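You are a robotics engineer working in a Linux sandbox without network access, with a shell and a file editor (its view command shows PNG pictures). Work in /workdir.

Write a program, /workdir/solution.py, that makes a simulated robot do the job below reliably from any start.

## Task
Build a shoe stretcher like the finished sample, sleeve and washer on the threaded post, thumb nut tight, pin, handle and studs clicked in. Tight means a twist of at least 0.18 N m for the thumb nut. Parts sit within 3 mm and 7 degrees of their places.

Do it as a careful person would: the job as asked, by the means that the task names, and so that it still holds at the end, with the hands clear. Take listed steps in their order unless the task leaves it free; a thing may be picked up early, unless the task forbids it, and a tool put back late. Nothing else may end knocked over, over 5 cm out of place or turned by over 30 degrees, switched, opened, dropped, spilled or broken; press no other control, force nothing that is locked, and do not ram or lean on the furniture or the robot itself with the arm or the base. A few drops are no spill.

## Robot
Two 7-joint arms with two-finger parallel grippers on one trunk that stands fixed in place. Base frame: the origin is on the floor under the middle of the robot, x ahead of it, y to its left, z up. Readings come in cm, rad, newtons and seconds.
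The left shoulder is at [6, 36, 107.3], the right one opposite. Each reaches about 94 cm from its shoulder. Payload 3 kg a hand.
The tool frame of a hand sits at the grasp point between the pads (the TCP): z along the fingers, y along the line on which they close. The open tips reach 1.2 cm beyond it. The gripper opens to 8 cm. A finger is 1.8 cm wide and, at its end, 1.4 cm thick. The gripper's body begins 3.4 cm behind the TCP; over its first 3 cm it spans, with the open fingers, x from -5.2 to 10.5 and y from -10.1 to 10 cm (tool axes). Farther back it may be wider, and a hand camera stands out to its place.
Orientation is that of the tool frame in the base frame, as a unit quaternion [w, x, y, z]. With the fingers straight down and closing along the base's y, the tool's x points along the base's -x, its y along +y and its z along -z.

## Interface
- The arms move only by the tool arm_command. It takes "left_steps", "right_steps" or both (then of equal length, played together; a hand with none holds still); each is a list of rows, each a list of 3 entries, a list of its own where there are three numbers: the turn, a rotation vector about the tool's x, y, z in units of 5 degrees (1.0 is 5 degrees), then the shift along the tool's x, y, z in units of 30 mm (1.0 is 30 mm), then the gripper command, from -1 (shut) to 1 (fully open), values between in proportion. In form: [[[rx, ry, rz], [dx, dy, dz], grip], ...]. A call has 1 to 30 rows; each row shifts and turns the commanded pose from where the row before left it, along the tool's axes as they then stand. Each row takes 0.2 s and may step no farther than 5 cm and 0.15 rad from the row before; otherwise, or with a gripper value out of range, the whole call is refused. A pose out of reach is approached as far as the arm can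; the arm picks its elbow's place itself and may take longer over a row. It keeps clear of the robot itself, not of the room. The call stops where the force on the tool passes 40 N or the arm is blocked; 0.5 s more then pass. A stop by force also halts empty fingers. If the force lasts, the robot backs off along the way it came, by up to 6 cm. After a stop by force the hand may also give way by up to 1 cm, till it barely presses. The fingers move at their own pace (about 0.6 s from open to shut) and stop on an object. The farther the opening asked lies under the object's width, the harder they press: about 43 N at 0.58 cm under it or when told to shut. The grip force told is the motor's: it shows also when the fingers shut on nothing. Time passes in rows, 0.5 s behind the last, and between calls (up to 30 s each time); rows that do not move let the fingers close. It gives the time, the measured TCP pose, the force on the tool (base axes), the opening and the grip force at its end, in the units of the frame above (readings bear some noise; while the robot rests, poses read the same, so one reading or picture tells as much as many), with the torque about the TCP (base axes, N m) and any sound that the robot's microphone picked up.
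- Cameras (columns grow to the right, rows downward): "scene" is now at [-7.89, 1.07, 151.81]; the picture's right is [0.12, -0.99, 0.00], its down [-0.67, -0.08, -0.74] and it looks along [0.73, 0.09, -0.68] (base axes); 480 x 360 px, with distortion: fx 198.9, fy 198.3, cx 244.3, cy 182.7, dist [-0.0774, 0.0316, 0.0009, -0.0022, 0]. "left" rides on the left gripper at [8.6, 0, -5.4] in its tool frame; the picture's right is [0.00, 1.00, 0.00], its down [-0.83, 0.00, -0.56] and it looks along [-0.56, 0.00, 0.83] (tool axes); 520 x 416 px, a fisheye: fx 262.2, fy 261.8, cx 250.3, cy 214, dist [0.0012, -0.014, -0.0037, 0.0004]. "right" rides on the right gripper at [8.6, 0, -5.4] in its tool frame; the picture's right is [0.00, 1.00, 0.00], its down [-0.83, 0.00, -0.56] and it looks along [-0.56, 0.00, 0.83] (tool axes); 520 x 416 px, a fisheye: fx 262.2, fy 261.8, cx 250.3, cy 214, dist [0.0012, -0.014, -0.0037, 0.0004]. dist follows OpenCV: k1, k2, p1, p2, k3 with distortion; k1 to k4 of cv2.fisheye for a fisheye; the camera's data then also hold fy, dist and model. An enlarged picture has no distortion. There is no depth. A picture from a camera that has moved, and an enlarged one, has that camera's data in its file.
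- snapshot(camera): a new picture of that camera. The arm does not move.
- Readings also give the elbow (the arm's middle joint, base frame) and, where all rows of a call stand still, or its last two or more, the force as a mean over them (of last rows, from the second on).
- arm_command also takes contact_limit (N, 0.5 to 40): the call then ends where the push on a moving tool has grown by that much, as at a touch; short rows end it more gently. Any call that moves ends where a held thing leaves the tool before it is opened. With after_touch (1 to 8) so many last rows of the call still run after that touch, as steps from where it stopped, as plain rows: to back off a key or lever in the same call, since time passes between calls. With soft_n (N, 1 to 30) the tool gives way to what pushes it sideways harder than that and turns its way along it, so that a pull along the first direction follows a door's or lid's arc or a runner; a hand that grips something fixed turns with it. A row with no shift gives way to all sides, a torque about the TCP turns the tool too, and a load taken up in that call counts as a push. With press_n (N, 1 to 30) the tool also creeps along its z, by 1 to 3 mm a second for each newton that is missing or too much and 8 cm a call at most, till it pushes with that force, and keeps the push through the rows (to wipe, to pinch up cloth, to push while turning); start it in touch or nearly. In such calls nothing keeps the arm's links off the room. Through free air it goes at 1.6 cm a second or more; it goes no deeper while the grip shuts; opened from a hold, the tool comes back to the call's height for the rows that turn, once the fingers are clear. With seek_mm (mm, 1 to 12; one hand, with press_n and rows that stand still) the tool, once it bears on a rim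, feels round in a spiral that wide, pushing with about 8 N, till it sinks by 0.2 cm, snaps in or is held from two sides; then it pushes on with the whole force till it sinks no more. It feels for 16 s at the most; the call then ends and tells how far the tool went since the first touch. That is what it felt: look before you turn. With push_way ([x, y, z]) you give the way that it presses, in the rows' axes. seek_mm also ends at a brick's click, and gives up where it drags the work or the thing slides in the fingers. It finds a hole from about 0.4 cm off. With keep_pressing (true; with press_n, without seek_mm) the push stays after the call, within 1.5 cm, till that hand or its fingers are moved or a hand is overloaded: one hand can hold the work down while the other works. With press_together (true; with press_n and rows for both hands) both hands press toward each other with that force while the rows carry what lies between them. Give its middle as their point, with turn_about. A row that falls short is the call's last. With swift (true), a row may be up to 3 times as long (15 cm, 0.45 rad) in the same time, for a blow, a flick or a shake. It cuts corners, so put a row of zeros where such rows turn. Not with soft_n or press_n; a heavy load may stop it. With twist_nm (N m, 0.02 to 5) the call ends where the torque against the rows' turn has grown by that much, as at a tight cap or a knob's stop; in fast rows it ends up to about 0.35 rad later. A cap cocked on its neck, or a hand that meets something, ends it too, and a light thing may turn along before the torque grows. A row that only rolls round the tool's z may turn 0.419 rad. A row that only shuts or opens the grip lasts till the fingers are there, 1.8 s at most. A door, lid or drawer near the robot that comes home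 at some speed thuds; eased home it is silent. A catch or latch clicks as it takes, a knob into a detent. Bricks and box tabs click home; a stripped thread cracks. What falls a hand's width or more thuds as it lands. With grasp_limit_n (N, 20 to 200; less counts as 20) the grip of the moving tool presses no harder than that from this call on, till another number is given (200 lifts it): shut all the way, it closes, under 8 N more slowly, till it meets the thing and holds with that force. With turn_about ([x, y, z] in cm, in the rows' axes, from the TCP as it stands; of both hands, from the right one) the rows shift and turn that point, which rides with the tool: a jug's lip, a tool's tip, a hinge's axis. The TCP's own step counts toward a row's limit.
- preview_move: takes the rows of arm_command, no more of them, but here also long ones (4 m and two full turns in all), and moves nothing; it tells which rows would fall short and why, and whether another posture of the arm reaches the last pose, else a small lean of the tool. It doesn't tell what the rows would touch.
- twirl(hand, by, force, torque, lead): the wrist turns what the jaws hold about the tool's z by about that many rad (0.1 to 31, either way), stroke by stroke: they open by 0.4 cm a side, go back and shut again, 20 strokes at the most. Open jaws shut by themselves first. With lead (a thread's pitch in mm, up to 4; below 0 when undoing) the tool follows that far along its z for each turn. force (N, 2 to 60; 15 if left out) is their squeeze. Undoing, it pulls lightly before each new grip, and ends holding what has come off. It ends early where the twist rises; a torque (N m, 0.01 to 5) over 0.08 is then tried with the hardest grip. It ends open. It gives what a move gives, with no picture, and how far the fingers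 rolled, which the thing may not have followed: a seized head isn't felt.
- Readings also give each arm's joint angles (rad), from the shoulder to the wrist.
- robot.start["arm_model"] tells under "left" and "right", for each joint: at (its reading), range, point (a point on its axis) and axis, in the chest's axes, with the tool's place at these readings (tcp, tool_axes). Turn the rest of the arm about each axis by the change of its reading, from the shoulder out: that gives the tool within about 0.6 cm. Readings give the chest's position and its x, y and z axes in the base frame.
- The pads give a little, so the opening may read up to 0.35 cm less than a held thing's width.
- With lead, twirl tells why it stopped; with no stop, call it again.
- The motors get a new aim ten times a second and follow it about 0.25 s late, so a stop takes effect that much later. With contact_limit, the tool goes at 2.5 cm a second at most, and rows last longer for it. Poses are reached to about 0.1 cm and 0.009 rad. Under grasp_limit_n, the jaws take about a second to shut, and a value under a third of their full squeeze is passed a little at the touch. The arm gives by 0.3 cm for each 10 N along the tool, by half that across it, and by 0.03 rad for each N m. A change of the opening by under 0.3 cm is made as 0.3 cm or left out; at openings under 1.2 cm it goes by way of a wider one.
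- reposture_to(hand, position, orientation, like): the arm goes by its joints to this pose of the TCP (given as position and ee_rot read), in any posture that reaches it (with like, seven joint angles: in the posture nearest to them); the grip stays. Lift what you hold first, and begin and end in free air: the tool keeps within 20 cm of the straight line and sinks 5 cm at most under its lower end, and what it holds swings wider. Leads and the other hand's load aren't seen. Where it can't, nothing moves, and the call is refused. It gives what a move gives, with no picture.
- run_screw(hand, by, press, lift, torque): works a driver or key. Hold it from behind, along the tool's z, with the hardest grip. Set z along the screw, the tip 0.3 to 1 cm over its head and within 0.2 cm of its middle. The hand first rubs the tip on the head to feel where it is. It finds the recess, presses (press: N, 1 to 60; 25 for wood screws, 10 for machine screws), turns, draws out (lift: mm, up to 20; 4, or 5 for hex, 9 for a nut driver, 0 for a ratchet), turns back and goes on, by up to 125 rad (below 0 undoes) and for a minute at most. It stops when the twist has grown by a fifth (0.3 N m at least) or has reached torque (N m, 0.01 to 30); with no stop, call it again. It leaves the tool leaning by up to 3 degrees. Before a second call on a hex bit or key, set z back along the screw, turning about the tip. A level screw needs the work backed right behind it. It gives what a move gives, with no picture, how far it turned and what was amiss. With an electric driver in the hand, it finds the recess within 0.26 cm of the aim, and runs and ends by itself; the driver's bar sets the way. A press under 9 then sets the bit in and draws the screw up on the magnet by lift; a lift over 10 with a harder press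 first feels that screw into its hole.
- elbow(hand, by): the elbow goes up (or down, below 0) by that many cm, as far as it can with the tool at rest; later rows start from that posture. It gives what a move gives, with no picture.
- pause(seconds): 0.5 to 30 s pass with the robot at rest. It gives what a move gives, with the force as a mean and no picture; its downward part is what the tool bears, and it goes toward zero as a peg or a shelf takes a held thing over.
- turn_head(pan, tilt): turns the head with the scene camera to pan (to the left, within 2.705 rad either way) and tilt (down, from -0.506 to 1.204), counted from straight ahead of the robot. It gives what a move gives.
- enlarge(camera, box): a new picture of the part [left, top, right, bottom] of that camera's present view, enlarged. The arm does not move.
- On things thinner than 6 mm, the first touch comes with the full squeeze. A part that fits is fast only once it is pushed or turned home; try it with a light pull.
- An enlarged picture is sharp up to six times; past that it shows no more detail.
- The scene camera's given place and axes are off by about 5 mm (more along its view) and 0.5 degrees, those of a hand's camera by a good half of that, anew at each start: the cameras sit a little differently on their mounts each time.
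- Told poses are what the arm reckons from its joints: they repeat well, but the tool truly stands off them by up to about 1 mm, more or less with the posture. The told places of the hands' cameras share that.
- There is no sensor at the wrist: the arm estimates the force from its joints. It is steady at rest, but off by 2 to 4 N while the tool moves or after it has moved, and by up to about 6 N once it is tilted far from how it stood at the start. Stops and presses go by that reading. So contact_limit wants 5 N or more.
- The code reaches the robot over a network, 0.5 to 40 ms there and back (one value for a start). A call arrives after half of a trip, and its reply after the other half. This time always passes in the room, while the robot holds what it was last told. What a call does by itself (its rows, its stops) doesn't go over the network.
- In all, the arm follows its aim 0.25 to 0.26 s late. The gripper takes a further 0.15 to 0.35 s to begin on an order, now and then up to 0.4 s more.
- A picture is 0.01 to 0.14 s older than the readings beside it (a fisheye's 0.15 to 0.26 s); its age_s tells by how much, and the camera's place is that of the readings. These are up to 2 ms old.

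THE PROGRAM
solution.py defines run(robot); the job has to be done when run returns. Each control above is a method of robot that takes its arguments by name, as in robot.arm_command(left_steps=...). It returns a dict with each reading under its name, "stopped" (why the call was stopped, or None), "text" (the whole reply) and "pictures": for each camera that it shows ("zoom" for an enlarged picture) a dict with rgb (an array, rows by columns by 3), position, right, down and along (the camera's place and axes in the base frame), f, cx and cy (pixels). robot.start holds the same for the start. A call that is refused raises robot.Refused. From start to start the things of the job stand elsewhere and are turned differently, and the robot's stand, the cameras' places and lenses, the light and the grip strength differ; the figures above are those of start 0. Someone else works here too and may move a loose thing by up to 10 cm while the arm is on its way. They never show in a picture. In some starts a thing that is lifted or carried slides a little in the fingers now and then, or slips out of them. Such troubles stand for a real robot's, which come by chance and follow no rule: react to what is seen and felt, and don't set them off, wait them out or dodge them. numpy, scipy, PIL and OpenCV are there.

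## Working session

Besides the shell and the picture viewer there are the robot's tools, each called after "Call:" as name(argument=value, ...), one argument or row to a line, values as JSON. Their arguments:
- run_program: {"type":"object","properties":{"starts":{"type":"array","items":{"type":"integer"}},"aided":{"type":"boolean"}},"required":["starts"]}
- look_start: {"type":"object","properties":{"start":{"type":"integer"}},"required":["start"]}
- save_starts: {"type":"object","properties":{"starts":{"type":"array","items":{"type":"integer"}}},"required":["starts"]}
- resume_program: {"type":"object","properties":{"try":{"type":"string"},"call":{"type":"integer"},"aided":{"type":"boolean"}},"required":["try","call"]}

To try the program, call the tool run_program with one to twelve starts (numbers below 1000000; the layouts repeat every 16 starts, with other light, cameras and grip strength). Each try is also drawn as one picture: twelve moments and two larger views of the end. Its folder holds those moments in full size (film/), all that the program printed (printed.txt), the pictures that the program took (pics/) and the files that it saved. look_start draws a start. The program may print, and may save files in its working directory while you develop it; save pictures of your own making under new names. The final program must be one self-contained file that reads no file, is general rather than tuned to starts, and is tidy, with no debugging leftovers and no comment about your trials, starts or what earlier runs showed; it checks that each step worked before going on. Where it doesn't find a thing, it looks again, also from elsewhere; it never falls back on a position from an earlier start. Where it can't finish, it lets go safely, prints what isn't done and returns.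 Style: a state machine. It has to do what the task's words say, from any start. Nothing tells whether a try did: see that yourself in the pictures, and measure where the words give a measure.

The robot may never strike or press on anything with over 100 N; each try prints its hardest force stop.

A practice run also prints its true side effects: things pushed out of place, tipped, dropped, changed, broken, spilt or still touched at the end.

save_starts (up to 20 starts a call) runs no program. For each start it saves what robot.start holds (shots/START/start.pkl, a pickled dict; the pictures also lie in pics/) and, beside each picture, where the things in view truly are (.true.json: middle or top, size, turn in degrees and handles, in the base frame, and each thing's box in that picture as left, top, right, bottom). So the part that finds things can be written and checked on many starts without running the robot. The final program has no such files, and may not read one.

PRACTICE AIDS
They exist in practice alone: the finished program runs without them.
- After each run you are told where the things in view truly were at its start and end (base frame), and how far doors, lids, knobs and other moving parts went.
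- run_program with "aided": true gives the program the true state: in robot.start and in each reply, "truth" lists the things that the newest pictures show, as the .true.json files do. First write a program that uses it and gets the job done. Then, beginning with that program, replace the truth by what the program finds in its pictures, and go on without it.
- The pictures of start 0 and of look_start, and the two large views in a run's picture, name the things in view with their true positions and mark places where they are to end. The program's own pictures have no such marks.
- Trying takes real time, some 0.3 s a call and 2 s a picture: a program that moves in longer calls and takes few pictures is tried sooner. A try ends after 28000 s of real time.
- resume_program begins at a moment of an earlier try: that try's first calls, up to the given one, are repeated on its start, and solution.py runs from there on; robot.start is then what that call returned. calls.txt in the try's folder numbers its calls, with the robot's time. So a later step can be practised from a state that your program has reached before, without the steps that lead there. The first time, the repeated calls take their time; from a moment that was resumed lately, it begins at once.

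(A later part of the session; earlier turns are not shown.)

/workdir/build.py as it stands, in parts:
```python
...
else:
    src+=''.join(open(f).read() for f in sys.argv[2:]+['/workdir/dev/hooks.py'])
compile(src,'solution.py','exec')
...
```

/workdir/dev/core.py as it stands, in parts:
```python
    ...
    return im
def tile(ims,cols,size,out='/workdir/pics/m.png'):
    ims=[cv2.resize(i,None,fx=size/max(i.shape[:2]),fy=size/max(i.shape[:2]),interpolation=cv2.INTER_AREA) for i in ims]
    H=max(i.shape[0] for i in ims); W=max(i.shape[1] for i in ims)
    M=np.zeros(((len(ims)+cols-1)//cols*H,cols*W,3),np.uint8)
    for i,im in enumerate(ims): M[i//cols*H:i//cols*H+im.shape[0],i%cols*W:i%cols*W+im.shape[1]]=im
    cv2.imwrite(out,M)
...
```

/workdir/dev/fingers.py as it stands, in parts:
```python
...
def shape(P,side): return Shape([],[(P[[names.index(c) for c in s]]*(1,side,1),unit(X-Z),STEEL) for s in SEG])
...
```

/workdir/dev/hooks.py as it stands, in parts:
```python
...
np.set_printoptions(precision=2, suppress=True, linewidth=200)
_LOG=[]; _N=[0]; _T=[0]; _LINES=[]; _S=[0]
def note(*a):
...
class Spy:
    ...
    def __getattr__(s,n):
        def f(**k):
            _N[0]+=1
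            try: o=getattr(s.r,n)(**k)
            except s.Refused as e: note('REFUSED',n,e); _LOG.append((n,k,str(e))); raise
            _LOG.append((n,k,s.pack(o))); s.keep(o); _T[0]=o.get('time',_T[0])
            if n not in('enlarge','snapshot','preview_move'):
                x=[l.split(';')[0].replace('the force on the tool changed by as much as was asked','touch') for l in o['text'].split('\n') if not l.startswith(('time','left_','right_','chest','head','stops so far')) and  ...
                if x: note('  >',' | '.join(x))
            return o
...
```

Call:
run_program(
  starts=[25,26,27,28,31,20,17,21,23,30,24,22],
  aided=true,
)

```text
start 25: the program ran to its end; ended at 900 s after 564 calls; force stops 0; side effects: none; picture: runs/025_start25/film.png
truly, at the start (base frame, cm): stretcher frame middle [78.8, -5.3, 78.4], turned 0.0 degrees; spreader sleeve middle [85.8, -9.0, 77.3], turned 84.0 degrees; left toe half middle [70.1, 26.5, 77.4], turned 9.0 degrees; right toe half middle [82.6, 19.1, 77.4], turned 7.0 degrees; bridge plate middle [69.4, -16.0, 77.4], turned -98.0 degrees; washer middle [67.6, -7.2, 79.0], turned -85.0 degrees; stretcher heel middle [75.9, -25.7, 78.0], turned 103.0 degrees; thumb nut middle [81.9, -34.7, 76.7], turned 65.0 degrees; lock pin middle [66.5, 6.0, 78.0], turned -85.0 degrees; stretcher handle middle [69.6, -10.6, 77.4], turned -93.0 degrees; pressure stud middle [65.7, 15.5, 78.4], turned -85.0 degrees; pressure stud middle [66.1, 10.8, 78.4], turned -85.0 degrees; peg block middle [66.7, 4.0, 77.4], turned -85.0 degrees; rest block middle [69.3, -16.0, 76.6], turned -98.0 degrees; finished sample stretcher middle [91.0, 15.0, 78.8], turned 0.0 degrees
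truly, at the end (base frame, cm): stretcher frame middle [74.5, -4.3, 78.4], turned 7.0 degrees; spreader sleeve middle [73.7, 2.6, 77.6], turned 178.0 degrees; left toe half middle [71.4, 6.4, 77.7], turned 7.0 degrees; right toe half middle [74.9, 6.9, 77.7], turned 8.0 degrees; bridge plate middle [73.7, 2.5, 79.3], turned -173.0 degrees; washer middle [73.6, 2.5, 79.6], turned -164.0 degrees; stretcher heel middle [75.3, -9.8, 78.0], turned 7.0 degrees; thumb nut middle [73.7, 2.6, 80.4], turned -2.0 degrees; lock pin middle [75.2, -9.8, 79.3], turned -115.0 degrees; stretcher handle middle [75.8, -14.9, 79.1], turned -175.0 degrees; pressure stud middle [71.5, 6.5, 79.3], turned -52.0 degrees; pressure stud middle [74.8, 7.0, 79.3], turned -82.0 degrees
truly, parts that move: stapler arm turns from 0 (shut) to 9 (open) degrees: -0 at the start, -0 to -0 on the way, -0 at the end
fetch: the heel is not where it was expected
The shoe stretcher is built.
[564 900s] real 1470 s, cpu 79 s

start 26: the program ran to its end; ended at 362 s after 386 calls; force stops 0; side effects: none; picture: runs/025_start26/film.png
truly, at the start (base frame, cm): stretcher frame middle [55.9, -8.9, 78.4], turned 6.0 degrees; spreader sleeve middle [62.9, 3.7, 77.3], turned 64.0 degrees; left toe half middle [47.5, 9.8, 77.4], turned -8.0 degrees; right toe half middle [60.1, 14.8, 77.4], turned 3.0 degrees; bridge plate middle [48.5, -34.0, 77.4], turned -68.0 degrees; washer middle [47.3, -22.7, 79.0], turned -89.0 degrees; stretcher heel middle [58.4, -34.9, 78.0], turned 171.0 degrees; thumb nut middle [65.4, -51.9, 76.7], turned 131.0 degrees; lock pin middle [47.1, -9.5, 78.0], turned -89.0 degrees; stretcher handle middle [47.1, -16.0, 79.5], turned -89.0 degrees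; pressure stud middle [46.9, 0.0, 78.4], turned -89.0 degrees; pressure stud middle [47.0, -4.7, 78.4], turned -89.0 degrees; shoe box lid middle [85.1, -34.9, 99.8], turned -90.0 degrees; empty size 38 shoe box middle [85.1, -34.9, 98.3], turned -90.0 degrees; shoe box lid middle [85.2, -34.7, 90.9], turned -91.0 degrees; rest block middle [48.5, -34.0, 76.6], turned -68.0 degrees
truly, at the end (base frame, cm): stretcher frame middle [56.0, -9.2, 78.4], turned 5.0 degrees; spreader sleeve middle [55.4, -2.2, 77.6], turned 39.0 degrees; left toe half middle [53.3, 1.7, 77.7], turned 5.0 degrees; right toe half middle [57.0, 2.0, 77.7], turned 5.0 degrees; bridge plate middle [55.5, -2.2, 79.3], turned -175.0 degrees; washer middle [55.5, -2.3, 79.6], turned -85.0 degrees; stretcher heel middle [58.4, -34.9, 78.0], turned 171.0 degrees; thumb nut middle [64.8, -51.2, 76.9], turned 124.0 degrees; lock pin middle [47.1, -9.5, 78.0], turned -89.0 degrees; stretcher handle middle [47.1, -16.0, 79.5], turned -89.0 degrees; pressure stud middle [46.9, 0.0, 78.4], turned -89.0 degrees; pressure stud middle [47.0, -4.7, 78.4], turned -89.0 degrees; rest block middle [48.5, -34.1, 76.6], turned -68.0 degrees
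truly, parts that move: stapler arm turns from 0 (shut) to 9 (open) degrees: -0 at the start, -0 to -0 on the way, -0 at the end
survey: not found: nut
survey: not found: nut
survey: not found: nut
survey: not found: nut
survey: not found: nut
survey: not found: nut
survey: not found: nut
survey: not found: nut
survey: not found: nut
survey: not found: nut
survey: not found: nut
Not done: nut, heel, pin, handle, right stud, left stud
[386 362s] real 782 s, cpu 86 s

start 27: the program ran to its end; ended at 770 s after 509 calls; force stops 0; side effects: none; picture: runs/025_start27/film.png
truly, at the start (base frame, cm): stretcher frame middle [62.3, 6.1, 78.4], turned 1.0 degrees; spreader sleeve middle [56.4, 26.3, 77.3], turned -34.0 degrees; left toe half middle [46.8, 31.8, 77.4], turned 3.0 degrees; right toe half middle [62.9, 33.6, 77.4], turned 8.0 degrees; bridge plate middle [47.5, -15.0, 77.4], turned -120.0 degrees; washer middle [46.3, -2.0, 79.0], turned -88.0 degrees; stretcher heel middle [53.9, -25.7, 78.0], turned -18.0 degrees; thumb nut middle [54.7, -3.1, 76.7], turned -37.0 degrees; lock pin middle [45.9, 11.2, 78.0], turned -88.0 degrees; stretcher handle middle [56.9, -13.6, 76.7], turned -24.0 degrees; pressure stud middle [45.6, 20.7, 78.4], turned -88.0 degrees; pressure stud middle [45.7, 16.0, 78.4], turned -88.0 degrees; rest block middle [47.5, -15.0, 76.6], turned -120.0 degrees; peg block middle [45.9, 9.2, 77.4], turned -88.0 degrees; finished sample stretcher middle [71.0, 25.0, 78.8], turned 0.0 degrees; shoe box lid middle [85.1, -14.9, 99.8], turned -90.0 degrees
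truly, at the end (base frame, cm): stretcher frame middle [54.5, 7.0, 78.4], turned 1.0 degrees; spreader sleeve middle [54.5, 13.9, 77.6], turned -32.0 degrees; left toe half middle [52.5, 18.0, 77.7], turned 0.0 degrees; right toe half middle [56.3, 18.0, 77.7], turned 0.0 degrees; bridge plate middle [54.5, 13.9, 79.3], turned -179.0 degrees; washer middle [54.4, 13.9, 79.6], turned -150.0 degrees; stretcher heel middle [54.6, 1.4, 78.0], turned 0.0 degrees; thumb nut middle [54.4, 14.0, 80.4], turned -88.0 degrees; lock pin middle [54.6, 1.5, 79.3], turned -90.0 degrees; stretcher handle middle [54.7, -3.6, 79.1], turned -179.0 degrees; pressure stud middle [52.7, 18.1, 79.3], turned -59.0 degrees; pressure stud middle [56.1, 18.1, 79.3], turned -90.0 degrees
truly, parts that move: stapler arm turns from 0 (shut) to 9 (open) degrees: -0 at the start, -0 to -0 on the way, -0 at the end
The shoe stretcher is built.
[509 770s] real 1375 s, cpu 69 s

start 28: the program ran to its end; ended at 812 s after 527 calls; force stops 1, the hardest at 40 N; side effects: none; picture: runs/025_start28/film.png
truly, at the start (base frame, cm): stretcher frame middle [62.0, -9.6, 78.4], turned 0.0 degrees; spreader sleeve middle [64.2, 10.0, 77.3], turned 150.0 degrees; left toe half middle [55.1, 24.8, 77.4], turned 1.0 degrees; right toe half middle [65.4, 25.5, 77.4], turned 11.0 degrees; bridge plate middle [55.5, -17.1, 77.4], turned -90.0 degrees; washer middle [53.9, -8.9, 79.0], turned -88.0 degrees; stretcher heel middle [67.1, -40.5, 78.0], turned -107.0 degrees; thumb nut middle [51.7, -33.1, 76.7], turned 148.0 degrees; lock pin middle [53.4, 4.3, 78.0], turned -88.0 degrees; stretcher handle middle [67.0, -23.3, 76.7], turned 34.0 degrees; pressure stud middle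 [53.1, 13.8, 78.4], turned -88.0 degrees; pressure stud middle [53.2, 9.1, 78.4], turned -88.0 degrees; finished sample stretcher middle [76.0, 15.0, 78.8], turned 0.0 degrees; rest block middle [55.5, -17.1, 76.6], turned -90.0 degrees; peg block middle [53.5, 2.3, 77.4], turned -88.0 degrees; sample sign middle [77.0, -7.5, 77.7], turned -90.0 degrees
truly, at the end (base frame, cm): stretcher frame middle [62.1, -9.2, 78.4], turned 0.0 degrees; spreader sleeve middle [62.1, -2.3, 77.6], turned 173.0 degrees; left toe half middle [60.4, 1.7, 77.7], turned -1.0 degrees; right toe half middle [64.0, 1.8, 77.7], turned 1.0 degrees; bridge plate middle [62.2, -2.4, 79.3], turned 0.0 degrees; washer middle [62.2, -2.3, 79.6], turned -31.0 degrees; stretcher heel middle [62.1, -14.8, 78.0], turned -1.0 degrees; thumb nut middle [62.1, -2.3, 80.4], turned 85.0 degrees; lock pin middle [62.1, -14.8, 79.3], turned -92.0 degrees; stretcher handle middle [62.0, -19.9, 79.1], turned 178.0 degrees; pressure stud middle [60.5, 1.8, 79.3], turned -60.0 degrees; pressure stud middle [63.8, 1.9, 79.3], turned -89.0 degrees
truly, parts that move: stapler arm turns from 0 (shut) to 9 (open) degrees: -0 at the start, -0 to -0 on the way, -0 at the end
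fetch: the sleeve is not where it was expected
The shoe stretcher is built.
[527 812s] real 1376 s, cpu 73 s

start 31: the program ran to its end; ended at 3113 s after 1081 calls; force stops 0; side effects: none; picture: runs/025_start31/film.png
truly, at the start (base frame, cm): stretcher frame middle [61.3, -4.8, 78.4], turned -3.0 degrees; spreader sleeve middle [47.0, 23.0, 77.3], turned -175.0 degrees; left toe half middle [54.6, 14.9, 77.4], turned 0.0 degrees; right toe half middle [62.6, 21.4, 77.4], turned -12.0 degrees; bridge plate middle [47.2, -28.8, 77.4], turned -88.0 degrees; washer middle [49.1, -19.1, 79.0], turned -84.0 degrees; stretcher heel middle [51.1, -35.6, 78.0], turned -96.0 degrees; thumb nut middle [51.2, -43.8, 76.7], turned -14.0 degrees; lock pin middle [47.7, -6.0, 78.0], turned -84.0 degrees; stretcher handle middle [60.9, -27.5, 76.7], turned -122.0 degrees; pressure stud middle [46.7, 3.5, 78.4], turned -84.0 degrees; pressure stud middle [47.2, -1.2, 78.4], turned -84.0 degrees; rest block middle [47.2, -28.8, 76.6], turned -88.0 degrees; shoe box lid middle [85.1, -29.9, 99.8], turned -90.0 degrees; empty size 38 shoe box middle [85.1, -29.9, 98.3], turned -90.0 degrees; shoe box lid middle [85.2, -29.7, 90.9], turned -91.0 degrees
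truly, at the end (base frame, cm): stretcher frame middle [61.4, 1.9, 78.4], turned 1.0 degrees; spreader sleeve middle [61.4, 8.8, 77.6], turned -141.0 degrees; left toe half middle [59.4, 13.0, 77.7], turned 1.0 degrees; right toe half middle [63.2, 12.9, 77.7], turned 0.0 degrees; bridge plate middle [61.4, 8.8, 79.3], turned -179.0 degrees; stretcher heel middle [51.1, -35.6, 78.0], turned -96.0 degrees; thumb nut middle [61.3, 8.8, 80.4], turned -60.0 degrees; lock pin middle [47.7, -6.0, 78.0], turned -84.0 degrees; stretcher handle middle [60.9, -27.5, 76.7], turned -122.0 degrees; pressure stud middle [46.7, 3.5, 78.4], turned -84.0 degrees; pressure stud middle [47.2, -1.2, 78.4], turned -84.0 degrees; rest block middle [47.2, -28.8, 76.6], turned -88.0 degrees
truly, parts that move: stapler arm turns from 0 (shut) to 9 (open) degrees: -0 at the start, -0 to -0 on the way, -0 at the end
present: the part left the fingers
tighten: the nut does not get tight
tighten: the nut does not get tight
tighten: the nut does not get tight
tighten: the nut does not get tight
tighten: the nut does not get tight
Not done: nut, heel, pin, handle, right stud, left stud
[1081 3113s] real 7487 s, cpu 140 s

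start 20: the program ran to its end; ended at 830 s after 507 calls; force stops 0; side effects: none; picture: runs/025_start20/film.png
truly, at the start (base frame, cm): stretcher frame middle [69.7, -12.4, 78.4], turned 4.0 degrees; spreader sleeve middle [68.6, 11.3, 77.3], turned 90.0 degrees; left toe half middle [61.7, 20.3, 77.4], turned -15.0 degrees; right toe half middle [70.8, 19.8, 77.4], turned 7.0 degrees; bridge plate middle [56.4, -26.5, 77.4], turned -109.0 degrees; washer middle [59.8, -15.7, 79.0], turned -81.0 degrees; stretcher heel middle [63.8, -45.0, 78.0], turned -35.0 degrees; thumb nut middle [64.0, -30.1, 76.7], turned -176.0 degrees; lock pin middle [57.7, -2.7, 78.0], turned -81.0 degrees; stretcher handle middle [74.0, -15.6, 76.7], turned 85.0 degrees; pressure stud middle [56.2, 6.7, 78.4], turned -81.0 degrees; pressure stud middle [57.0, 2.1, 78.4], turned -81.0 degrees; rest block middle [56.4, -26.5, 76.6], turned -109.0 degrees; shoe box lid middle [95.1, -29.9, 99.8], turned -90.0 degrees; empty size 38 shoe box middle [95.1, -29.9, 98.3], turned -90.0 degrees; shoe box lid middle [95.2, -29.7, 90.9], turned -91.0 degrees
truly, at the end (base frame, cm): stretcher frame middle [65.0, -4.4, 78.4], turned 8.0 degrees; spreader sleeve middle [64.1, 2.5, 77.6], turned 61.0 degrees; left toe half middle [61.8, 6.2, 77.7], turned 8.0 degrees; right toe half middle [65.4, 6.8, 77.7], turned 8.0 degrees; bridge plate middle [64.1, 2.4, 79.3], turned -172.0 degrees; washer middle [64.1, 2.4, 79.6], turned -22.0 degrees; stretcher heel middle [65.8, -9.9, 78.0], turned 8.0 degrees; thumb nut middle [64.1, 2.5, 80.4], turned 119.0 degrees; lock pin middle [65.8, -9.9, 79.3], turned -114.0 degrees; stretcher handle middle [66.4, -15.0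, 79.1], turned -174.0 degrees; pressure stud middle [61.9, 6.3, 79.3], turned 128.0 degrees; pressure stud middle [65.2, 6.9, 79.3], turned -84.0 degrees
truly, parts that move: stapler arm turns from 0 (shut) to 9 (open) degrees: -0 at the start, -0 to -0 on the way, -0 at the end
The shoe stretcher is built.
[507 830s] real 1339 s, cpu 70 s

start 17: the program ran to its end; ended at 269 s after 268 calls; force stops 0; side effects: none; picture: runs/025_start17/film.png
truly, at the start (base frame, cm): stretcher frame middle [71.3, -7.8, 78.4], turned -6.0 degrees; spreader sleeve middle [63.2, 5.6, 77.3], turned 151.0 degrees; left toe half middle [69.7, 13.2, 77.4], turned 7.0 degrees; right toe half middle [78.1, 16.5, 77.4], turned -11.0 degrees; bridge plate middle [68.1, -34.7, 77.4], turned -99.0 degrees; washer middle [62.6, -23.4, 79.0], turned -88.0 degrees; stretcher heel middle [78.2, -45.6, 78.0], turned -160.0 degrees; thumb nut middle [68.1, -45.7, 76.7], turned -159.0 degrees; lock pin middle [62.2, -10.2, 78.0], turned -88.0 degrees; stretcher handle middle [78.6, -21.5, 76.7], turned 5.0 degrees; pressure stud middle [61.9, -0.7, 78.4], turned -88.0 degrees; pressure stud middle [62.0, -5.4, 78.4], turned -88.0 degrees; rest block middle [68.1, -34.7, 76.6], turned -99.0 degrees; peg block middle [62.3, -12.2, 77.4], turned -88.0 degrees; shoe box lid middle [100.1, -34.9, 99.8], turned -90.0 degrees; empty size 38 shoe box middle [100.1, -34.9, 98.3], turned -90.0 degrees
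truly, at the end (base frame, cm): stretcher frame middle [71.3, -7.8, 78.4], turned -6.0 degrees; spreader sleeve middle [60.2, 7.5, 76.6], turned 117.0 degrees; left toe half middle [64.0, 15.3, 77.4], turned 0.0 degrees; right toe half middle [78.1, 16.5, 77.4], turned -11.0 degrees; bridge plate middle [68.1, -34.7, 77.4], turned -99.0 degrees; washer middle [62.6, -23.4, 79.0], turned -88.0 degrees; stretcher heel middle [78.2, -45.6, 78.0], turned -160.0 degrees; thumb nut middle [68.1, -45.7, 76.7], turned -159.0 degrees; lock pin middle [62.2, -10.2, 78.0], turned -88.0 degrees; stretcher handle middle [78.6, -21.5, 76.7], turned 5.0 degrees; pressure stud middle [61.9, -0.7, 78.4], turned -88.0 degrees; pressure stud middle [62.0, -5.4, 78.4], turned -88.0 degrees
truly, parts that move: stapler arm turns from 0 (shut) to 9 (open) degrees: -0 at the start, -0 to -0 on the way, -0 at the end
present: the part left the fingers
fetch: the sleeve does not sit in the fingers as it should
fetch: the sleeve does not sit in the fingers as it should
fetch: the sleeve does not sit in the fingers as it should
fetch: the sleeve does not sit in the fingers as it should
fetch: the sleeve does not sit in the fingers as it should
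Not done: sleeve, right toe, left toe, bridge, washer, nut, heel, pin, handle, right stud, left stud
[268 269s] real 565 s, cpu 43 s

start 21: the program ran to its end; ended at 764 s after 496 calls; force stops 0; side effects: none; picture: runs/025_start21/film.png
truly, at the start (base frame, cm): stretcher frame middle [44.6, 9.3, 78.4], turned -3.0 degrees; spreader sleeve middle [53.8, 22.5, 77.3], turned -74.0 degrees; left toe half middle [41.9, 33.8, 77.4], turned -19.0 degrees; right toe half middle [52.6, 32.1, 77.4], turned -13.0 degrees; bridge plate middle [36.9, -10.4, 77.4], turned -105.0 degrees; washer middle [36.1, -3.5, 79.0], turned -94.0 degrees; stretcher heel middle [41.5, -28.0, 78.0], turned 22.0 degrees; thumb nut middle [43.0, -17.5, 76.7], turned 50.0 degrees; lock pin middle [37.1, 9.7, 78.0], turned -94.0 degrees; stretcher handle middle [50.6, -11.5, 76.7], turned 1.0 degrees; pressure stud middle [37.8, 19.1, 78.4], turned -94.0 degrees; pressure stud middle [37.4, 14.4, 78.4], turned -94.0 degrees; shoe box lid middle [75.1, -14.9, 99.8], turned -90.0 degrees; empty size 38 shoe box middle [75.1, -14.9, 98.3], turned -90.0 degrees; shoe box lid middle [75.2, -14.7, 90.9], turned -91.0 degrees; shoe box lid middle [75.2, -34.7, 90.9], turned -91.0 degrees
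truly, at the end (base frame, cm): stretcher frame middle [44.6, 9.4, 78.4], turned -4.0 degrees; spreader sleeve middle [45.1, 16.3, 77.6], turned -59.0 degrees; left toe half middle [43.6, 20.5, 77.7], turned -4.0 degrees; right toe half middle [47.2, 20.3, 77.7], turned -3.0 degrees; bridge plate middle [45.2, 16.3, 79.3], turned -4.0 degrees; washer middle [45.1, 16.4, 79.6], turned -154.0 degrees; stretcher heel middle [44.3, 3.9, 78.0], turned -4.0 degrees; thumb nut middle [45.1, 16.4, 80.4], turned -94.0 degrees; lock pin middle [44.3, 3.9, 79.3], turned -65.0 degrees; stretcher handle middle [43.9, -1.2, 79.1], turned 175.0 degrees; pressure stud middle [43.7, 20.6, 79.3], turned -33.0 degrees; pressure stud middle [47.0, 20.4, 79.3], turned -63.0 degrees; leather pump box lid middle [75.0, -55.1, 82.9], turned -93.0 degrees
truly, parts that move: stapler arm turns from 0 (shut) to 9 (open) degrees: -0 at the start, -0 to -0 on the way, -0 at the end
The shoe stretcher is built.
[496 764s] real 1317 s, cpu 58 s

start 23: the program ran to its end; ended at 788 s after 526 calls; force stops 0; side effects: none; picture: runs/025_start23/film.png
truly, at the start (base frame, cm): stretcher frame middle [76.9, 3.0, 78.4], turned -4.0 degrees; spreader sleeve middle [70.4, 0.8, 77.3], turned -152.0 degrees; left toe half middle [62.9, 22.4, 77.4], turned -12.0 degrees; right toe half middle [75.9, 24.7, 77.4], turned -4.0 degrees; bridge plate middle [69.7, -15.0, 77.4], turned -72.0 degrees; washer middle [63.2, -13.2, 79.0], turned -90.0 degrees; stretcher heel middle [72.2, -25.8, 78.0], turned -42.0 degrees; thumb nut middle [71.3, -34.7, 76.7], turned -31.0 degrees; lock pin middle [63.2, 0.0, 78.0], turned -90.0 degrees; stretcher handle middle [68.7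, -8.0, 76.7], turned 92.0 degrees; pressure stud middle [63.2, 9.5, 78.4], turned -90.0 degrees; pressure stud middle [63.2, 4.8, 78.4], turned -90.0 degrees; peg block middle [63.2, -2.0, 77.4], turned -90.0 degrees; finished sample stretcher middle [86.0, 15.0, 78.8], turned 0.0 degrees; rest block middle [69.7, -15.0, 76.6], turned -72.0 degrees; shoe box lid middle [100.1, -24.9, 99.8], turned -90.0 degrees
truly, at the end (base frame, cm): stretcher frame middle [76.6, 3.3, 78.4], turned -2.0 degrees; spreader sleeve middle [76.9, 10.1, 77.6], turned -123.0 degrees; left toe half middle [75.1, 14.3, 77.7], turned -2.0 degrees; right toe half middle [78.8, 14.2, 77.7], turned -2.0 degrees; bridge plate middle [76.8, 10.2, 79.3], turned 177.0 degrees; stretcher heel middle [76.3, -2.3, 78.0], turned -3.0 degrees; thumb nut middle [76.8, 10.2, 80.4], turned 54.0 degrees; lock pin middle [76.4, -2.3, 79.2], turned -94.0 degrees; stretcher handle middle [68.7, -7.9, 76.7], turned 92.0 degrees; pressure stud middle [63.2, 9.5, 78.4], turned -90.0 degrees; pressure stud middle [63.2, 4.8, 78.4], turned -90.0 degrees
truly, parts that move: stapler arm turns from 0 (shut) to 9 (open) degrees: -0 at the start, -0 to -0 on the way, -0 at the end
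fetch: the handle does not sit in the fingers as it should
fetch: the handle does not sit in the fingers as it should
fetch: the handle does not sit in the fingers as it should
fetch: the handle does not sit in the fingers as it should
fetch: the handle does not sit in the fingers as it should
fetch: the handle does not sit in the fingers as it should
Not done: handle, right stud, left stud
[526 788s] real 1338 s, cpu 63 s

start 30: the program ran to its end; ended at 744 s after 465 calls; force stops 0; side effects: none; picture: runs/025_start30/film.png
truly, at the start (base frame, cm): stretcher frame middle [60.4, 5.5, 78.4], turned 4.0 degrees; spreader sleeve middle [68.7, -5.5, 77.3], turned -52.0 degrees; left toe half middle [59.3, 30.3, 77.4], turned -6.0 degrees; right toe half middle [66.9, 28.1, 77.4], turned -11.0 degrees; bridge plate middle [52.5, -13.4, 77.4], turned -125.0 degrees; washer middle [53.0, 6.6, 79.0], turned -86.0 degrees; stretcher heel middle [61.2, -24.4, 78.0], turned -144.0 degrees; thumb nut middle [50.4, -22.9, 76.7], turned -176.0 degrees; lock pin middle [51.9, 19.8, 78.0], turned -86.0 degrees; stretcher handle middle [59.8, -13.3, 76.7], turned -10.0 degrees; pressure stud middle [51.2, 29.3, 78.4], turned -86.0 degrees; pressure stud middle [51.6, 24.6, 78.4], turned -86.0 degrees; rest block middle [52.5, -13.4, 76.6], turned -125.0 degrees; peg block middle [52.1, 17.8, 77.4], turned -86.0 degrees; finished sample stretcher middle [76.0, 25.1, 78.8], turned 0.0 degrees; shoe box lid middle [90.1, -14.9, 99.8], turned -90.0 degrees
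truly, at the end (base frame, cm): stretcher frame middle [60.3, 5.7, 78.4], turned 5.0 degrees; spreader sleeve middle [59.8, 12.7, 77.6], turned 13.0 degrees; left toe half middle [57.6, 16.5, 77.7], turned 4.0 degrees; right toe half middle [61.3, 16.8, 77.7], turned 4.0 degrees; bridge plate middle [59.7, 12.5, 79.3], turned -175.0 degrees; washer middle [59.8, 12.6, 79.6], turned -145.0 degrees; stretcher heel middle [60.8, 0.2, 78.0], turned 5.0 degrees; thumb nut middle [59.8, 12.6, 80.4], turned 121.0 degrees; lock pin middle [60.8, 0.1, 79.3], turned -87.0 degrees; stretcher handle middle [61.2, -4.9, 79.1], turned -176.0 degrees; pressure stud middle [57.7, 16.6, 79.3], turned -55.0 degrees; pressure stud middle [61.1, 16.9, 79.3], turned -86.0 degrees
The shoe stretcher is built.
[465 744s] real 1248 s, cpu 61 s

start 24: the program ran to its end; ended at 909 s after 575 calls; force stops 0; side effects: none; picture: runs/025_start24/film.png
truly, at the start (base frame, cm): stretcher frame middle [79.0, -4.4, 78.4], turned 10.0 degrees; spreader sleeve middle [80.0, -22.4, 77.3], turned 38.0 degrees; left toe half middle [70.4, 20.0, 77.4], turned -28.0 degrees; right toe half middle [81.2, 20.7, 77.4], turned 16.0 degrees; bridge plate middle [68.8, -31.4, 77.4], turned -68.0 degrees; washer middle [69.3, -15.0, 79.0], turned -94.0 degrees; stretcher heel middle [79.0, -41.4, 78.0], turned -56.0 degrees; thumb nut middle [72.2, -44.0, 76.7], turned -111.0 degrees; lock pin middle [70.2, -1.9, 78.0], turned -94.0 degrees; stretcher handle middle [79.2, -29.2, 76.7], turned 178.0 degrees; pressure stud middle [70.9, 7.6, 78.4], turned -94.0 degrees; pressure stud middle [70.6, 2.9, 78.4], turned -94.0 degrees; rest block middle [68.8, -31.4, 76.6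], turned -68.0 degrees; peg block middle [70.1, -3.9, 77.4], turned -94.0 degrees
truly, at the end (base frame, cm): stretcher frame middle [78.1, 0.2, 78.4], turned 9.0 degrees; spreader sleeve middle [77.0, 7.0, 77.6], turned 108.0 degrees; left toe half middle [74.6, 10.8, 77.7], turned 9.0 degrees; right toe half middle [78.2, 11.3, 77.7], turned 9.0 degrees; bridge plate middle [77.0, 7.0, 79.3], turned -171.0 degrees; washer middle [77.0, 7.0, 79.6], turned 99.0 degrees; stretcher heel middle [79.0, -5.3, 78.0], turned 9.0 degrees; thumb nut middle [77.0, 7.1, 80.4], turned -73.0 degrees; lock pin middle [78.9, -5.3, 79.3], turned -112.0 degrees; stretcher handle middle [79.7, -10.3, 79.1], turned -172.0 degrees; pressure stud middle [74.7, 10.9, 79.2], turned -110.0 degrees; pressure stud middle [78.0, 11.4, 79.2], turned -79.0 degrees
truly, parts that move: stapler arm turns from 0 (shut) to 9 (open) degrees: -0 at the start, -0 to -0 on the way, -0 at the end
present: the frame is not where it was
The shoe stretcher is built.
[575 908s] real 1458 s, cpu 82 s

start 22: the program ran to its end; ended at 996 s after 656 calls; force stops 0; side effects: none; picture: runs/025_start22/film.png
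truly, at the start (base frame, cm): stretcher frame middle [82.7, -3.7, 78.4], turned -3.0 degrees; spreader sleeve middle [78.0, 13.9, 77.3], turned -128.0 degrees; left toe half middle [71.1, 27.3, 77.4], turned -5.0 degrees; right toe half middle [80.8, 26.8, 77.4], turned 10.0 degrees; bridge plate middle [74.3, -12.4, 77.4], turned -71.0 degrees; washer middle [67.4, -9.6, 79.0], turned -88.0 degrees; stretcher heel middle [76.5, -22.5, 78.0], turned -126.0 degrees; thumb nut middle [82.3, -32.4, 76.7], turned -44.0 degrees; lock pin middle [66.9, 3.6, 78.0], turned -88.0 degrees; stretcher handle middle [78.8, -4.7, 76.7], turned -90.0 degrees; pressure stud middle [66.5, 13.1, 78.4], turned -88.0 degrees; pressure stud middle [66.7, 8.4, 78.4], turned -88.0 degrees; rest block middle [74.3, -12.4, 76.6], turned -71.0 degrees; peg block middle [67.0, 1.6, 77.4], turned -88.0 degrees
truly, at the end (base frame, cm): stretcher frame middle [72.7, 17.7, 78.4], turned 5.0 degrees; spreader sleeve middle [72.1, 24.6, 77.6], turned -121.0 degrees; left toe half middle [69.8, 28.5, 77.7], turned 6.0 degrees; right toe half middle [73.5, 28.8, 77.7], turned 5.0 degrees; bridge plate middle [72.1, 24.5, 79.3], turned -175.0 degrees; washer middle [72.1, 24.5, 79.6], turned -142.0 degrees; stretcher heel middle [73.3, 12.2, 78.0], turned 6.0 degrees; thumb nut middle [72.0, 24.6, 80.4], turned -119.0 degrees; lock pin middle [73.2, 12.2, 79.3], turned -86.0 degrees; stretcher handle middle [73.7, 7.1, 79.1], turned -175.0 degrees; pressure stud middle [70.0, 28.6, 79.2], turned -55.0 degrees; pressure stud middle [73.3, 28.9, 79.2], turned -83.0 degrees
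truly, parts that move: stapler arm turns from 0 (shut) to 9 (open) degrees: -0 at the start, -0 to -0 on the way, -0 at the end
insert: the washer does not go on
The shoe stretcher is built.
[656 996s] real 1660 s, cpu 81 s
```

```bash
cd /workdir; python3 dev/brief.py 025_start26 025_start17 025_start23 | cut -c1-260 | grep -E "^---|!!|nut"; python3 dev/brief.py 025_start31 | cut -c1-330 | head -14; for r in 25 27 28 20 21 30 24 22; do python3 dev/brief.py 025_start$r | grep -E "^---|!|FORCE|W| T0|D.*D" | sed -E 's/ f\.[0-9]+ s\.[0-9]+ T/ T/g' | cut -c1-300; done
```

```text
--- 025_start26
180 215s nut R-1:0>62,-51 s.98 !!not found: nut@206 !!not found: nut@225 !!not found: nut@243 !!not found: nut@259 !!not found: nut@275 !!not found: nut@294 !!not found: nut@312 !!not found: nut@328 !!not found: nut@346 !!not found: nut@365 !!not found: nut@38
--- 025_start17
49 25s sleeve L0:0 s.99 h.00 !!the part left the fingers@62
110 104s sleeve L14:0 s.95 h.00 !!the sleeve does not sit in the fingers as it should@123
149 136s sleeve L14:0 s.96 h.00 !!the sleeve does not sit in the fingers as it should@160
184 170s sleeve L14:0 s.86 h.00 !!the sleeve does not sit in the fingers as it should@195
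218 207s sleeve L14:0 s.85 h.00 !!the sleeve does not sit in the fingers as it should@229
252 241s sleeve L14:0 s.95 h.00 !!the sleeve does not sit in the fingers as it should@263 | 269s real 565 s, cpu 43 s
--- 025_start23
188 202s nut R1:0 s.99 h.00 f.82 h.99 D0.71
216 243s nut L0:0 f.76 s.00 f.75 s.00 f.75 s.98 f.77 s.99 T0.00 f.76 s.98 T0.00 f.73 s.00 T0.35 f.72 s.98 T0.35 f.71 s.98 T0.35 f.88 s.97 => 0.06/0.4
357 602s handle L8:0 s.87 h.00 !!the handle does not sit in the fingers as it should@369
387 636s handle L8:0 s.81 h.00 !!the handle does not sit in the fingers as it should@400
419 668s handle L8:0 s.80 h.00 !!the handle does not sit in the fingers as it should@432
450 702s handle L8:0 s.86 h.00 !!the handle does not sit in the fingers as it should@461
478 730s handle L8:0 s.87 h.00 !!the handle does not sit in the fingers as it should@491
508 759s handle L8:0 s.79 h.00 !!the handle does not sit in the fingers as it should@520 | 788s real 1338 s, cpu 63 s
--- 025_start31

48 24s frame L42:0>62,9 s.88 h.88 h.90 s.87
72 75s sleeve L1:0 s.99 h.96 f.92 h.97 D0.11 f.93 s.79 => 0.07/0.2
100 109s right toe L0:0 s.96 h.96 f.90 h.94 D0.06 f.88 s.97 => 0.01/0.5
129 143s left toe L14:0 s.97 h.94 f.90 h.90 D-0.05 f.85 s.99 => -0.08/0.5
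155 173s bridge L0:0 s.98 h.98 f.81 h.94 D0.21 f.86 s.97 => 0.03/0.8
183 207s washer L0:0 s.95 h.92 f.73 h.83 D0.61 f.82 s.75 => 0.04/0.7
209 235s nut R1:0 s.97 h.99 !!the part left the fingers@223
243 267s nut R1:0 s.83 h.78 f.79 h.74 D-0.12
267 302s nut L0:0 f.82 s.89 f.76 s.88 f.70 s.79 f.70 s.78 T0.00 f.69 s.81 T0.00 f.70 s.81 T0.00 f.72 s.80 T0.00 f.81 s.75 T0.00 f.84 s.80 T0.00 f.87 s.73 T0.00 f.85 s.80 T0.00 f.86 s.81 T0.00 f.83 s.81 T0.00 f.85 s.80 T0.00 f.84 s.84 T0.00 f.82 s.81 T0.00 f.82 s.81 T0.00 !!the nut does not get tight@411
433 866s nut L0:0 f.90 s.86 f.84 s.84 f.82 s.80 f.79 s.80 T0.00 f.76 s.81 T0.00 f.81 s.81 T0.00 f.76 s.81 T0.00 f.78 s.81 T0.00 f.78 s.82 T0.00 f.75 s.82 T0.00 f.75 s.82 T0.00 f.74 s.81 T0.00 f.78 s.81 T0.00 f.79 s.81 T0.00 f.79 s.82 T0.00 f.78 s.82 T0.00 f.76 s.84 T0.00 !!the nut does not get tight@578
600 1420s nut L0:0 f.81 s.85 f.86 s.82 f.82 s.72 f.81 s.76 T0.00 f.79 s.78 T0.00 f.80 s.79 T0.00 f.82 s.78 T0.00 f.80 s.72 T0.00 f.78 s.81 T0.00 f.78 s.81 T0.00 f.77 s.81 T0.00 f.78 s.82 T0.00 f.79 s.81 T0.00 f.79 s.80 T0.00 f.79 s.81 T0.00 f.77 s.81 T0.00 f.76 s.81 T0.00 !!the nut does not get tight@744
764 1988s nut L0:0 f.83 s.81 f.83 s.85 f.79 s.81 f.74 s.81 T0.00 f.73 s.78 T0.00 f.71 s.79 T0.00 f.75 s.81 T0.00 f.81 s.79 T0.00 f.77 s.78 T0.00 f.73 s.77 T0.00 f.73 s.78 T0.00 f.75 s.76 T0.00 f.78 s.77 T0.00 f.69 s.75 T0.00 f.76 s.76 T0.00 f.73 s.77 T0.00 f.72 s.78 T0.00 !!the nut does not get tight@908
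--- 025_start25
187 243s washer R6:0 s.98 h.00 f.86 h.82 D1.31 h.85 D0.12 f.91 s.91 => 0.04/0.8
249 316s nut L0:0 f.78 s.99 f.77 s.96 f.73 s.98 T0.00 T0.00 T0.29 T0.35 T0.35 f.77 s.98 => 0.04/0.4
334 606s heel R8:0 s.04 !!the heel is not where it was expected@343
493 812s right stud L0:0 s.00 h.00 f.79 h.94 D1.01 h.94 D0.23 (snap) P16 f.84 s.92 => -0.01/0.5
--- 025_start27
258 277s nut L0:0 f.75 s.99 f.64 s.99 f.64 s.99 T0.00 T0.00 T0.33 T0.35 T0.35 f.90 s.97 => -0.03/0.2
359 582s pin L0:0 s.68 h.75 f.85 h.71 D1.74 h.70 D1.15 P16 (snap) P25 f.94 s.73 => -0.01/0.6
--- 025_start28
45 25s sleeve L0:0 s.43 !!the sleeve is not where it was expected@52
199 214s washer R0:0 s.95 h.95 f.81 h.78 D0.69 FORCE@221 f.84 s.79 => 0.13/0.5
249 272s nut L0:0 f.79 s.99 f.75 s.98 f.77 s.99 T0.00 T0.00 T0.35 T0.35 T0.35 f.82 s.95 => 0.01/0.3
--- 025_start20
230 275s nut L0:0 f.88 s.98 f.84 s.98 f.85 s.99 T0.00 T0.00 T0.35 T0.35 T0.35 f.93 s.98 => 0.03/0.2
--- 025_start21
190 213s nut L1:0 s.00 h.00 f.83 h.98 D1.2 h.98 D0.74
224 246s nut L0:0 f.80 s.00 f.76 s.00 f.74 s.98 T0.00 T0.00 T0.35 T0.35 T0.35 f.92 s.98 => 0.07/0.5
378 611s handle R8:0 s.86 h.79 f.95 W h.97 D0.18
--- 025_start30
201 227s nut L0:0 f.79 s.98 f.81 s.00 f.79 s.99 T0.00 T0.00 T0.35 T0.35 T0.35 f.94 s.96 => -0.04/0.3
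--- 025_start24
41 25s sleeve R1:0 s.99 h.99 f.17 !!the frame is not where it was@59 h.98
292 368s nut L0:0 f.82 s.98 f.81 s.98 f.78 s.98 T0.00 T0.00 T0.00 T0.35 T0.35 T0.35 f.93 s.96 => 0.04/0.1
--- 025_start22
212 272s washer L0:0 s.89 h.91 f.78 h.78 D0.73 h.76 D0.74 h.77 D0.76 h.78 D0.77 h.68 D0.75 h.77 D0.76 h.76 D0.77 h.69 D0.77 h.77 D0.76 h.75 D0.75 h.78 D0.76 h.65 !!the washer does not go on@323
394 450s nut L0:0 f.83 s.98 f.75 s.98 f.73 s.98 T0.00 T0.00 T0.00 T0.35 T0.35 T0.35 f.91 s.93 => 0.06/0.5
507 796s pin L0:0 s.68 h.67 f.93 W h.65 D1.02 P16 (snap) P25 f.92 s.64 => -0.01/2.2
```

```bash
cd /workdir && python3 - <<'E'
s=open('dev/hooks.py').read()
s=s.replace("            _N[0]+=1\n","            _N[0]+=1\n            if time.time()-_B>2300: raise RuntimeError('too long')\n").replace("_LOG=[];","_B=time.time(); _LOG=[];")
open('dev/hooks.py','w').write(s)
E
grep -E "^\[(11[0-9]|12[0-4]) " runs/025_start17/notes.txt | grep -v found | cut -c1-170; grep -E "^\[(35[7-9]|36[0-9]) " runs/025_start23/notes.txt | cut -c1-170;  grep -E "^\[(21[0-9]|22[0-5]) " runs/025_start28/notes.txt | cut -c1-190; grep -E "^\[(22[0-9]|23[0-9]) " runs/025_start22/notes.txt | cut -c1-170; cat > dev/see.py <<'E'
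"""see.py size cols run:n ... : tile the overlays nearest to call n"""
import sys,glob,cv2,numpy as np
size,cols=int(sys.argv[1]),int(sys.argv[2]); ims=[]
for a in sys.argv[3:]:
    r,n=a.split(':'); fs=sorted(glob.glob('/workdir/runs/%s/o_*.jpg'%r)); d=lambda f:abs(int(f.split('/o_')[1].split('_')[0])-int(n)); m=min(map(d,fs))
    for f in fs:
        if d(f)==m:
            im=cv2.imread(f)
            for k in range(im.shape[1]//520):
                t=cv2.resize(im[:,k*520:k*520+520],(size,size),interpolation=cv2.INTER_AREA); cv2.putText(t,r[9:]+f.split('/o')[1][:-4],(3,14),0,.45,(0,255,255)); ims.append(t)
ims+=[ims[0]*0]*(-len(ims)%cols)
cv2.imwrite('/workdir/pics/m.png',np.vstack([np.hstack(ims[i:i+cols]) for i in range(0,len(ims),cols)]))
E
python3 dev/see.py 400 4 025_start17:116 025_start17:123 025_start23:369 025_start22:232 025_start22:240 025_start28:216
```

```text
[110 104s]   see left toe sup 1.00 seen 1.00 [65.82 11.24 75.95] moved [ 0.01 -0.04 -0.05] [ 0.   0.2 -0. ]
[110 104s] == choose
[110 104s] plan sleeve left grasp 14 cost 0 to None
[110 104s] == fetch
[116 111s]   see sleeve sup 0.95 seen 1.00 [58.96  6.93 76.66] moved [ 0.04 -0.   -0.04] [-0.  0.  0.]
[121 116s]   closed, off [ 0.06 -0.04  0.  ] gap 1.23 of 1.4 37.3
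[123 117s]   in hand sup 0.00 seen 0.00 moved [ 0. -0. -0.] [0. 0. 0.] gap 1.23
[123 117s] SETBACK the sleeve does not sit in the fingers as it should
[123 117s] == recover
[357 602s]   frame sup 0.91 seen 0.34 [76.84 10.17 75.97] moved [-0.3   0.04 -0.07] [-0.2  0.1  1.8]
[357 602s]   see pin sup 0.75 seen 0.62 [76.4  -2.31 79.97] moved [ 0.05 -0.   -0.05] [-0.6 -0.1 -0. ]
[357 602s] CHECK pin left -0.05 askew 0.9 True
[357 602s] == choose
[357 602s] plan handle left grasp 8 cost 0 to None
[358 608s] == fetch
[364 618s]   see handle sup 0.87 seen 0.79 [66.89 -8.11 76.76] moved [-0.11 -0.01 -0.14] [ 0.  -0.1 -0.6]
[367 623s]   closed, off [-0.01 -0.    0.01] gap 6.31 of 6.4 30.5
[369 624s]   in hand sup 0.00 seen 0.00 moved [-0.  0. -0.] [-0. -0. -0.] gap 6.31
[369 624s] SETBACK the handle does not sit in the fingers as it should
[369 624s] == recover
[210 227s]   in hand sup 0.95 seen 0.59 moved [ 0.   -0.   -0.01] [-0.2 -0.1  0. ] gap 1.64
[210 227s] == present
[217 234s]   frame sup 0.81 seen 0.60 [62.21 -2.6  75.95] moved [-0.    0.01 -0.05] [0.3 0.1 0. ]
[218 234s]   in hand sup 0.78 seen 0.72 moved [ 0. -0.  0.] [ 0.1 -0.  -0. ] gap 1.64
[218 234s] == insert
[219 237s]   aligned [-0.02 -0.01  1.64] depth 0.60
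[220 239s]   down [0.04 0.   0.69] [-3.  -2.6  3.9]
[220 239s] == release
[221 240s]   > stopped in row 1 (right hand): the force on the tool passed its limit at 40 N (the readings are from after the stop)
[223 243s] == check
[225 244s]   frame sup 0.84 seen 0.66 [62.26 -2.62 75.96] moved [ 0.05 -0.01  0.01] [-0.1 -0.1 -0.1]
[225 244s]   see washer sup 0.79 seen 0.88 [62.22 -2.61 79.53] moved [-0.04  0.02  0.13] [ 0.3 -0.1 -0. ]
[225 244s] CHECK washer left 0.13 askew 0.5 True
[225 244s] == choose
[225 244s] plan nut right grasp 1 cost 0 to None
[225 244s] == fetch
[221 283s]   closed, off [-0.06  0.04  0.01] gap 1.68 of 1.8 35.0
[223 284s]   in hand sup 0.91 seen 0.67 moved [-0.03  0.   -0.02] [ 3.2 -0.5 -0. ] gap 1.68
[223 284s] == present
[230 292s]   frame sup 0.78 seen 0.62 [71.92 24.12 75.89] moved [ 0.09  0.   -0.11] [0.1 0.3 0.2]
[231 292s]   in hand sup 0.78 seen 0.75 moved [ 0.01 -0.   -0.  ] [ 0.  -0.1 -0. ] gap 1.68
[231 292s] == insert
[235 298s]   aligned [0.03 0.   1.68] depth 0.60
[236 300s]   down [ 0.01 -0.    0.73] [-0.7  1.5  6.1]
```

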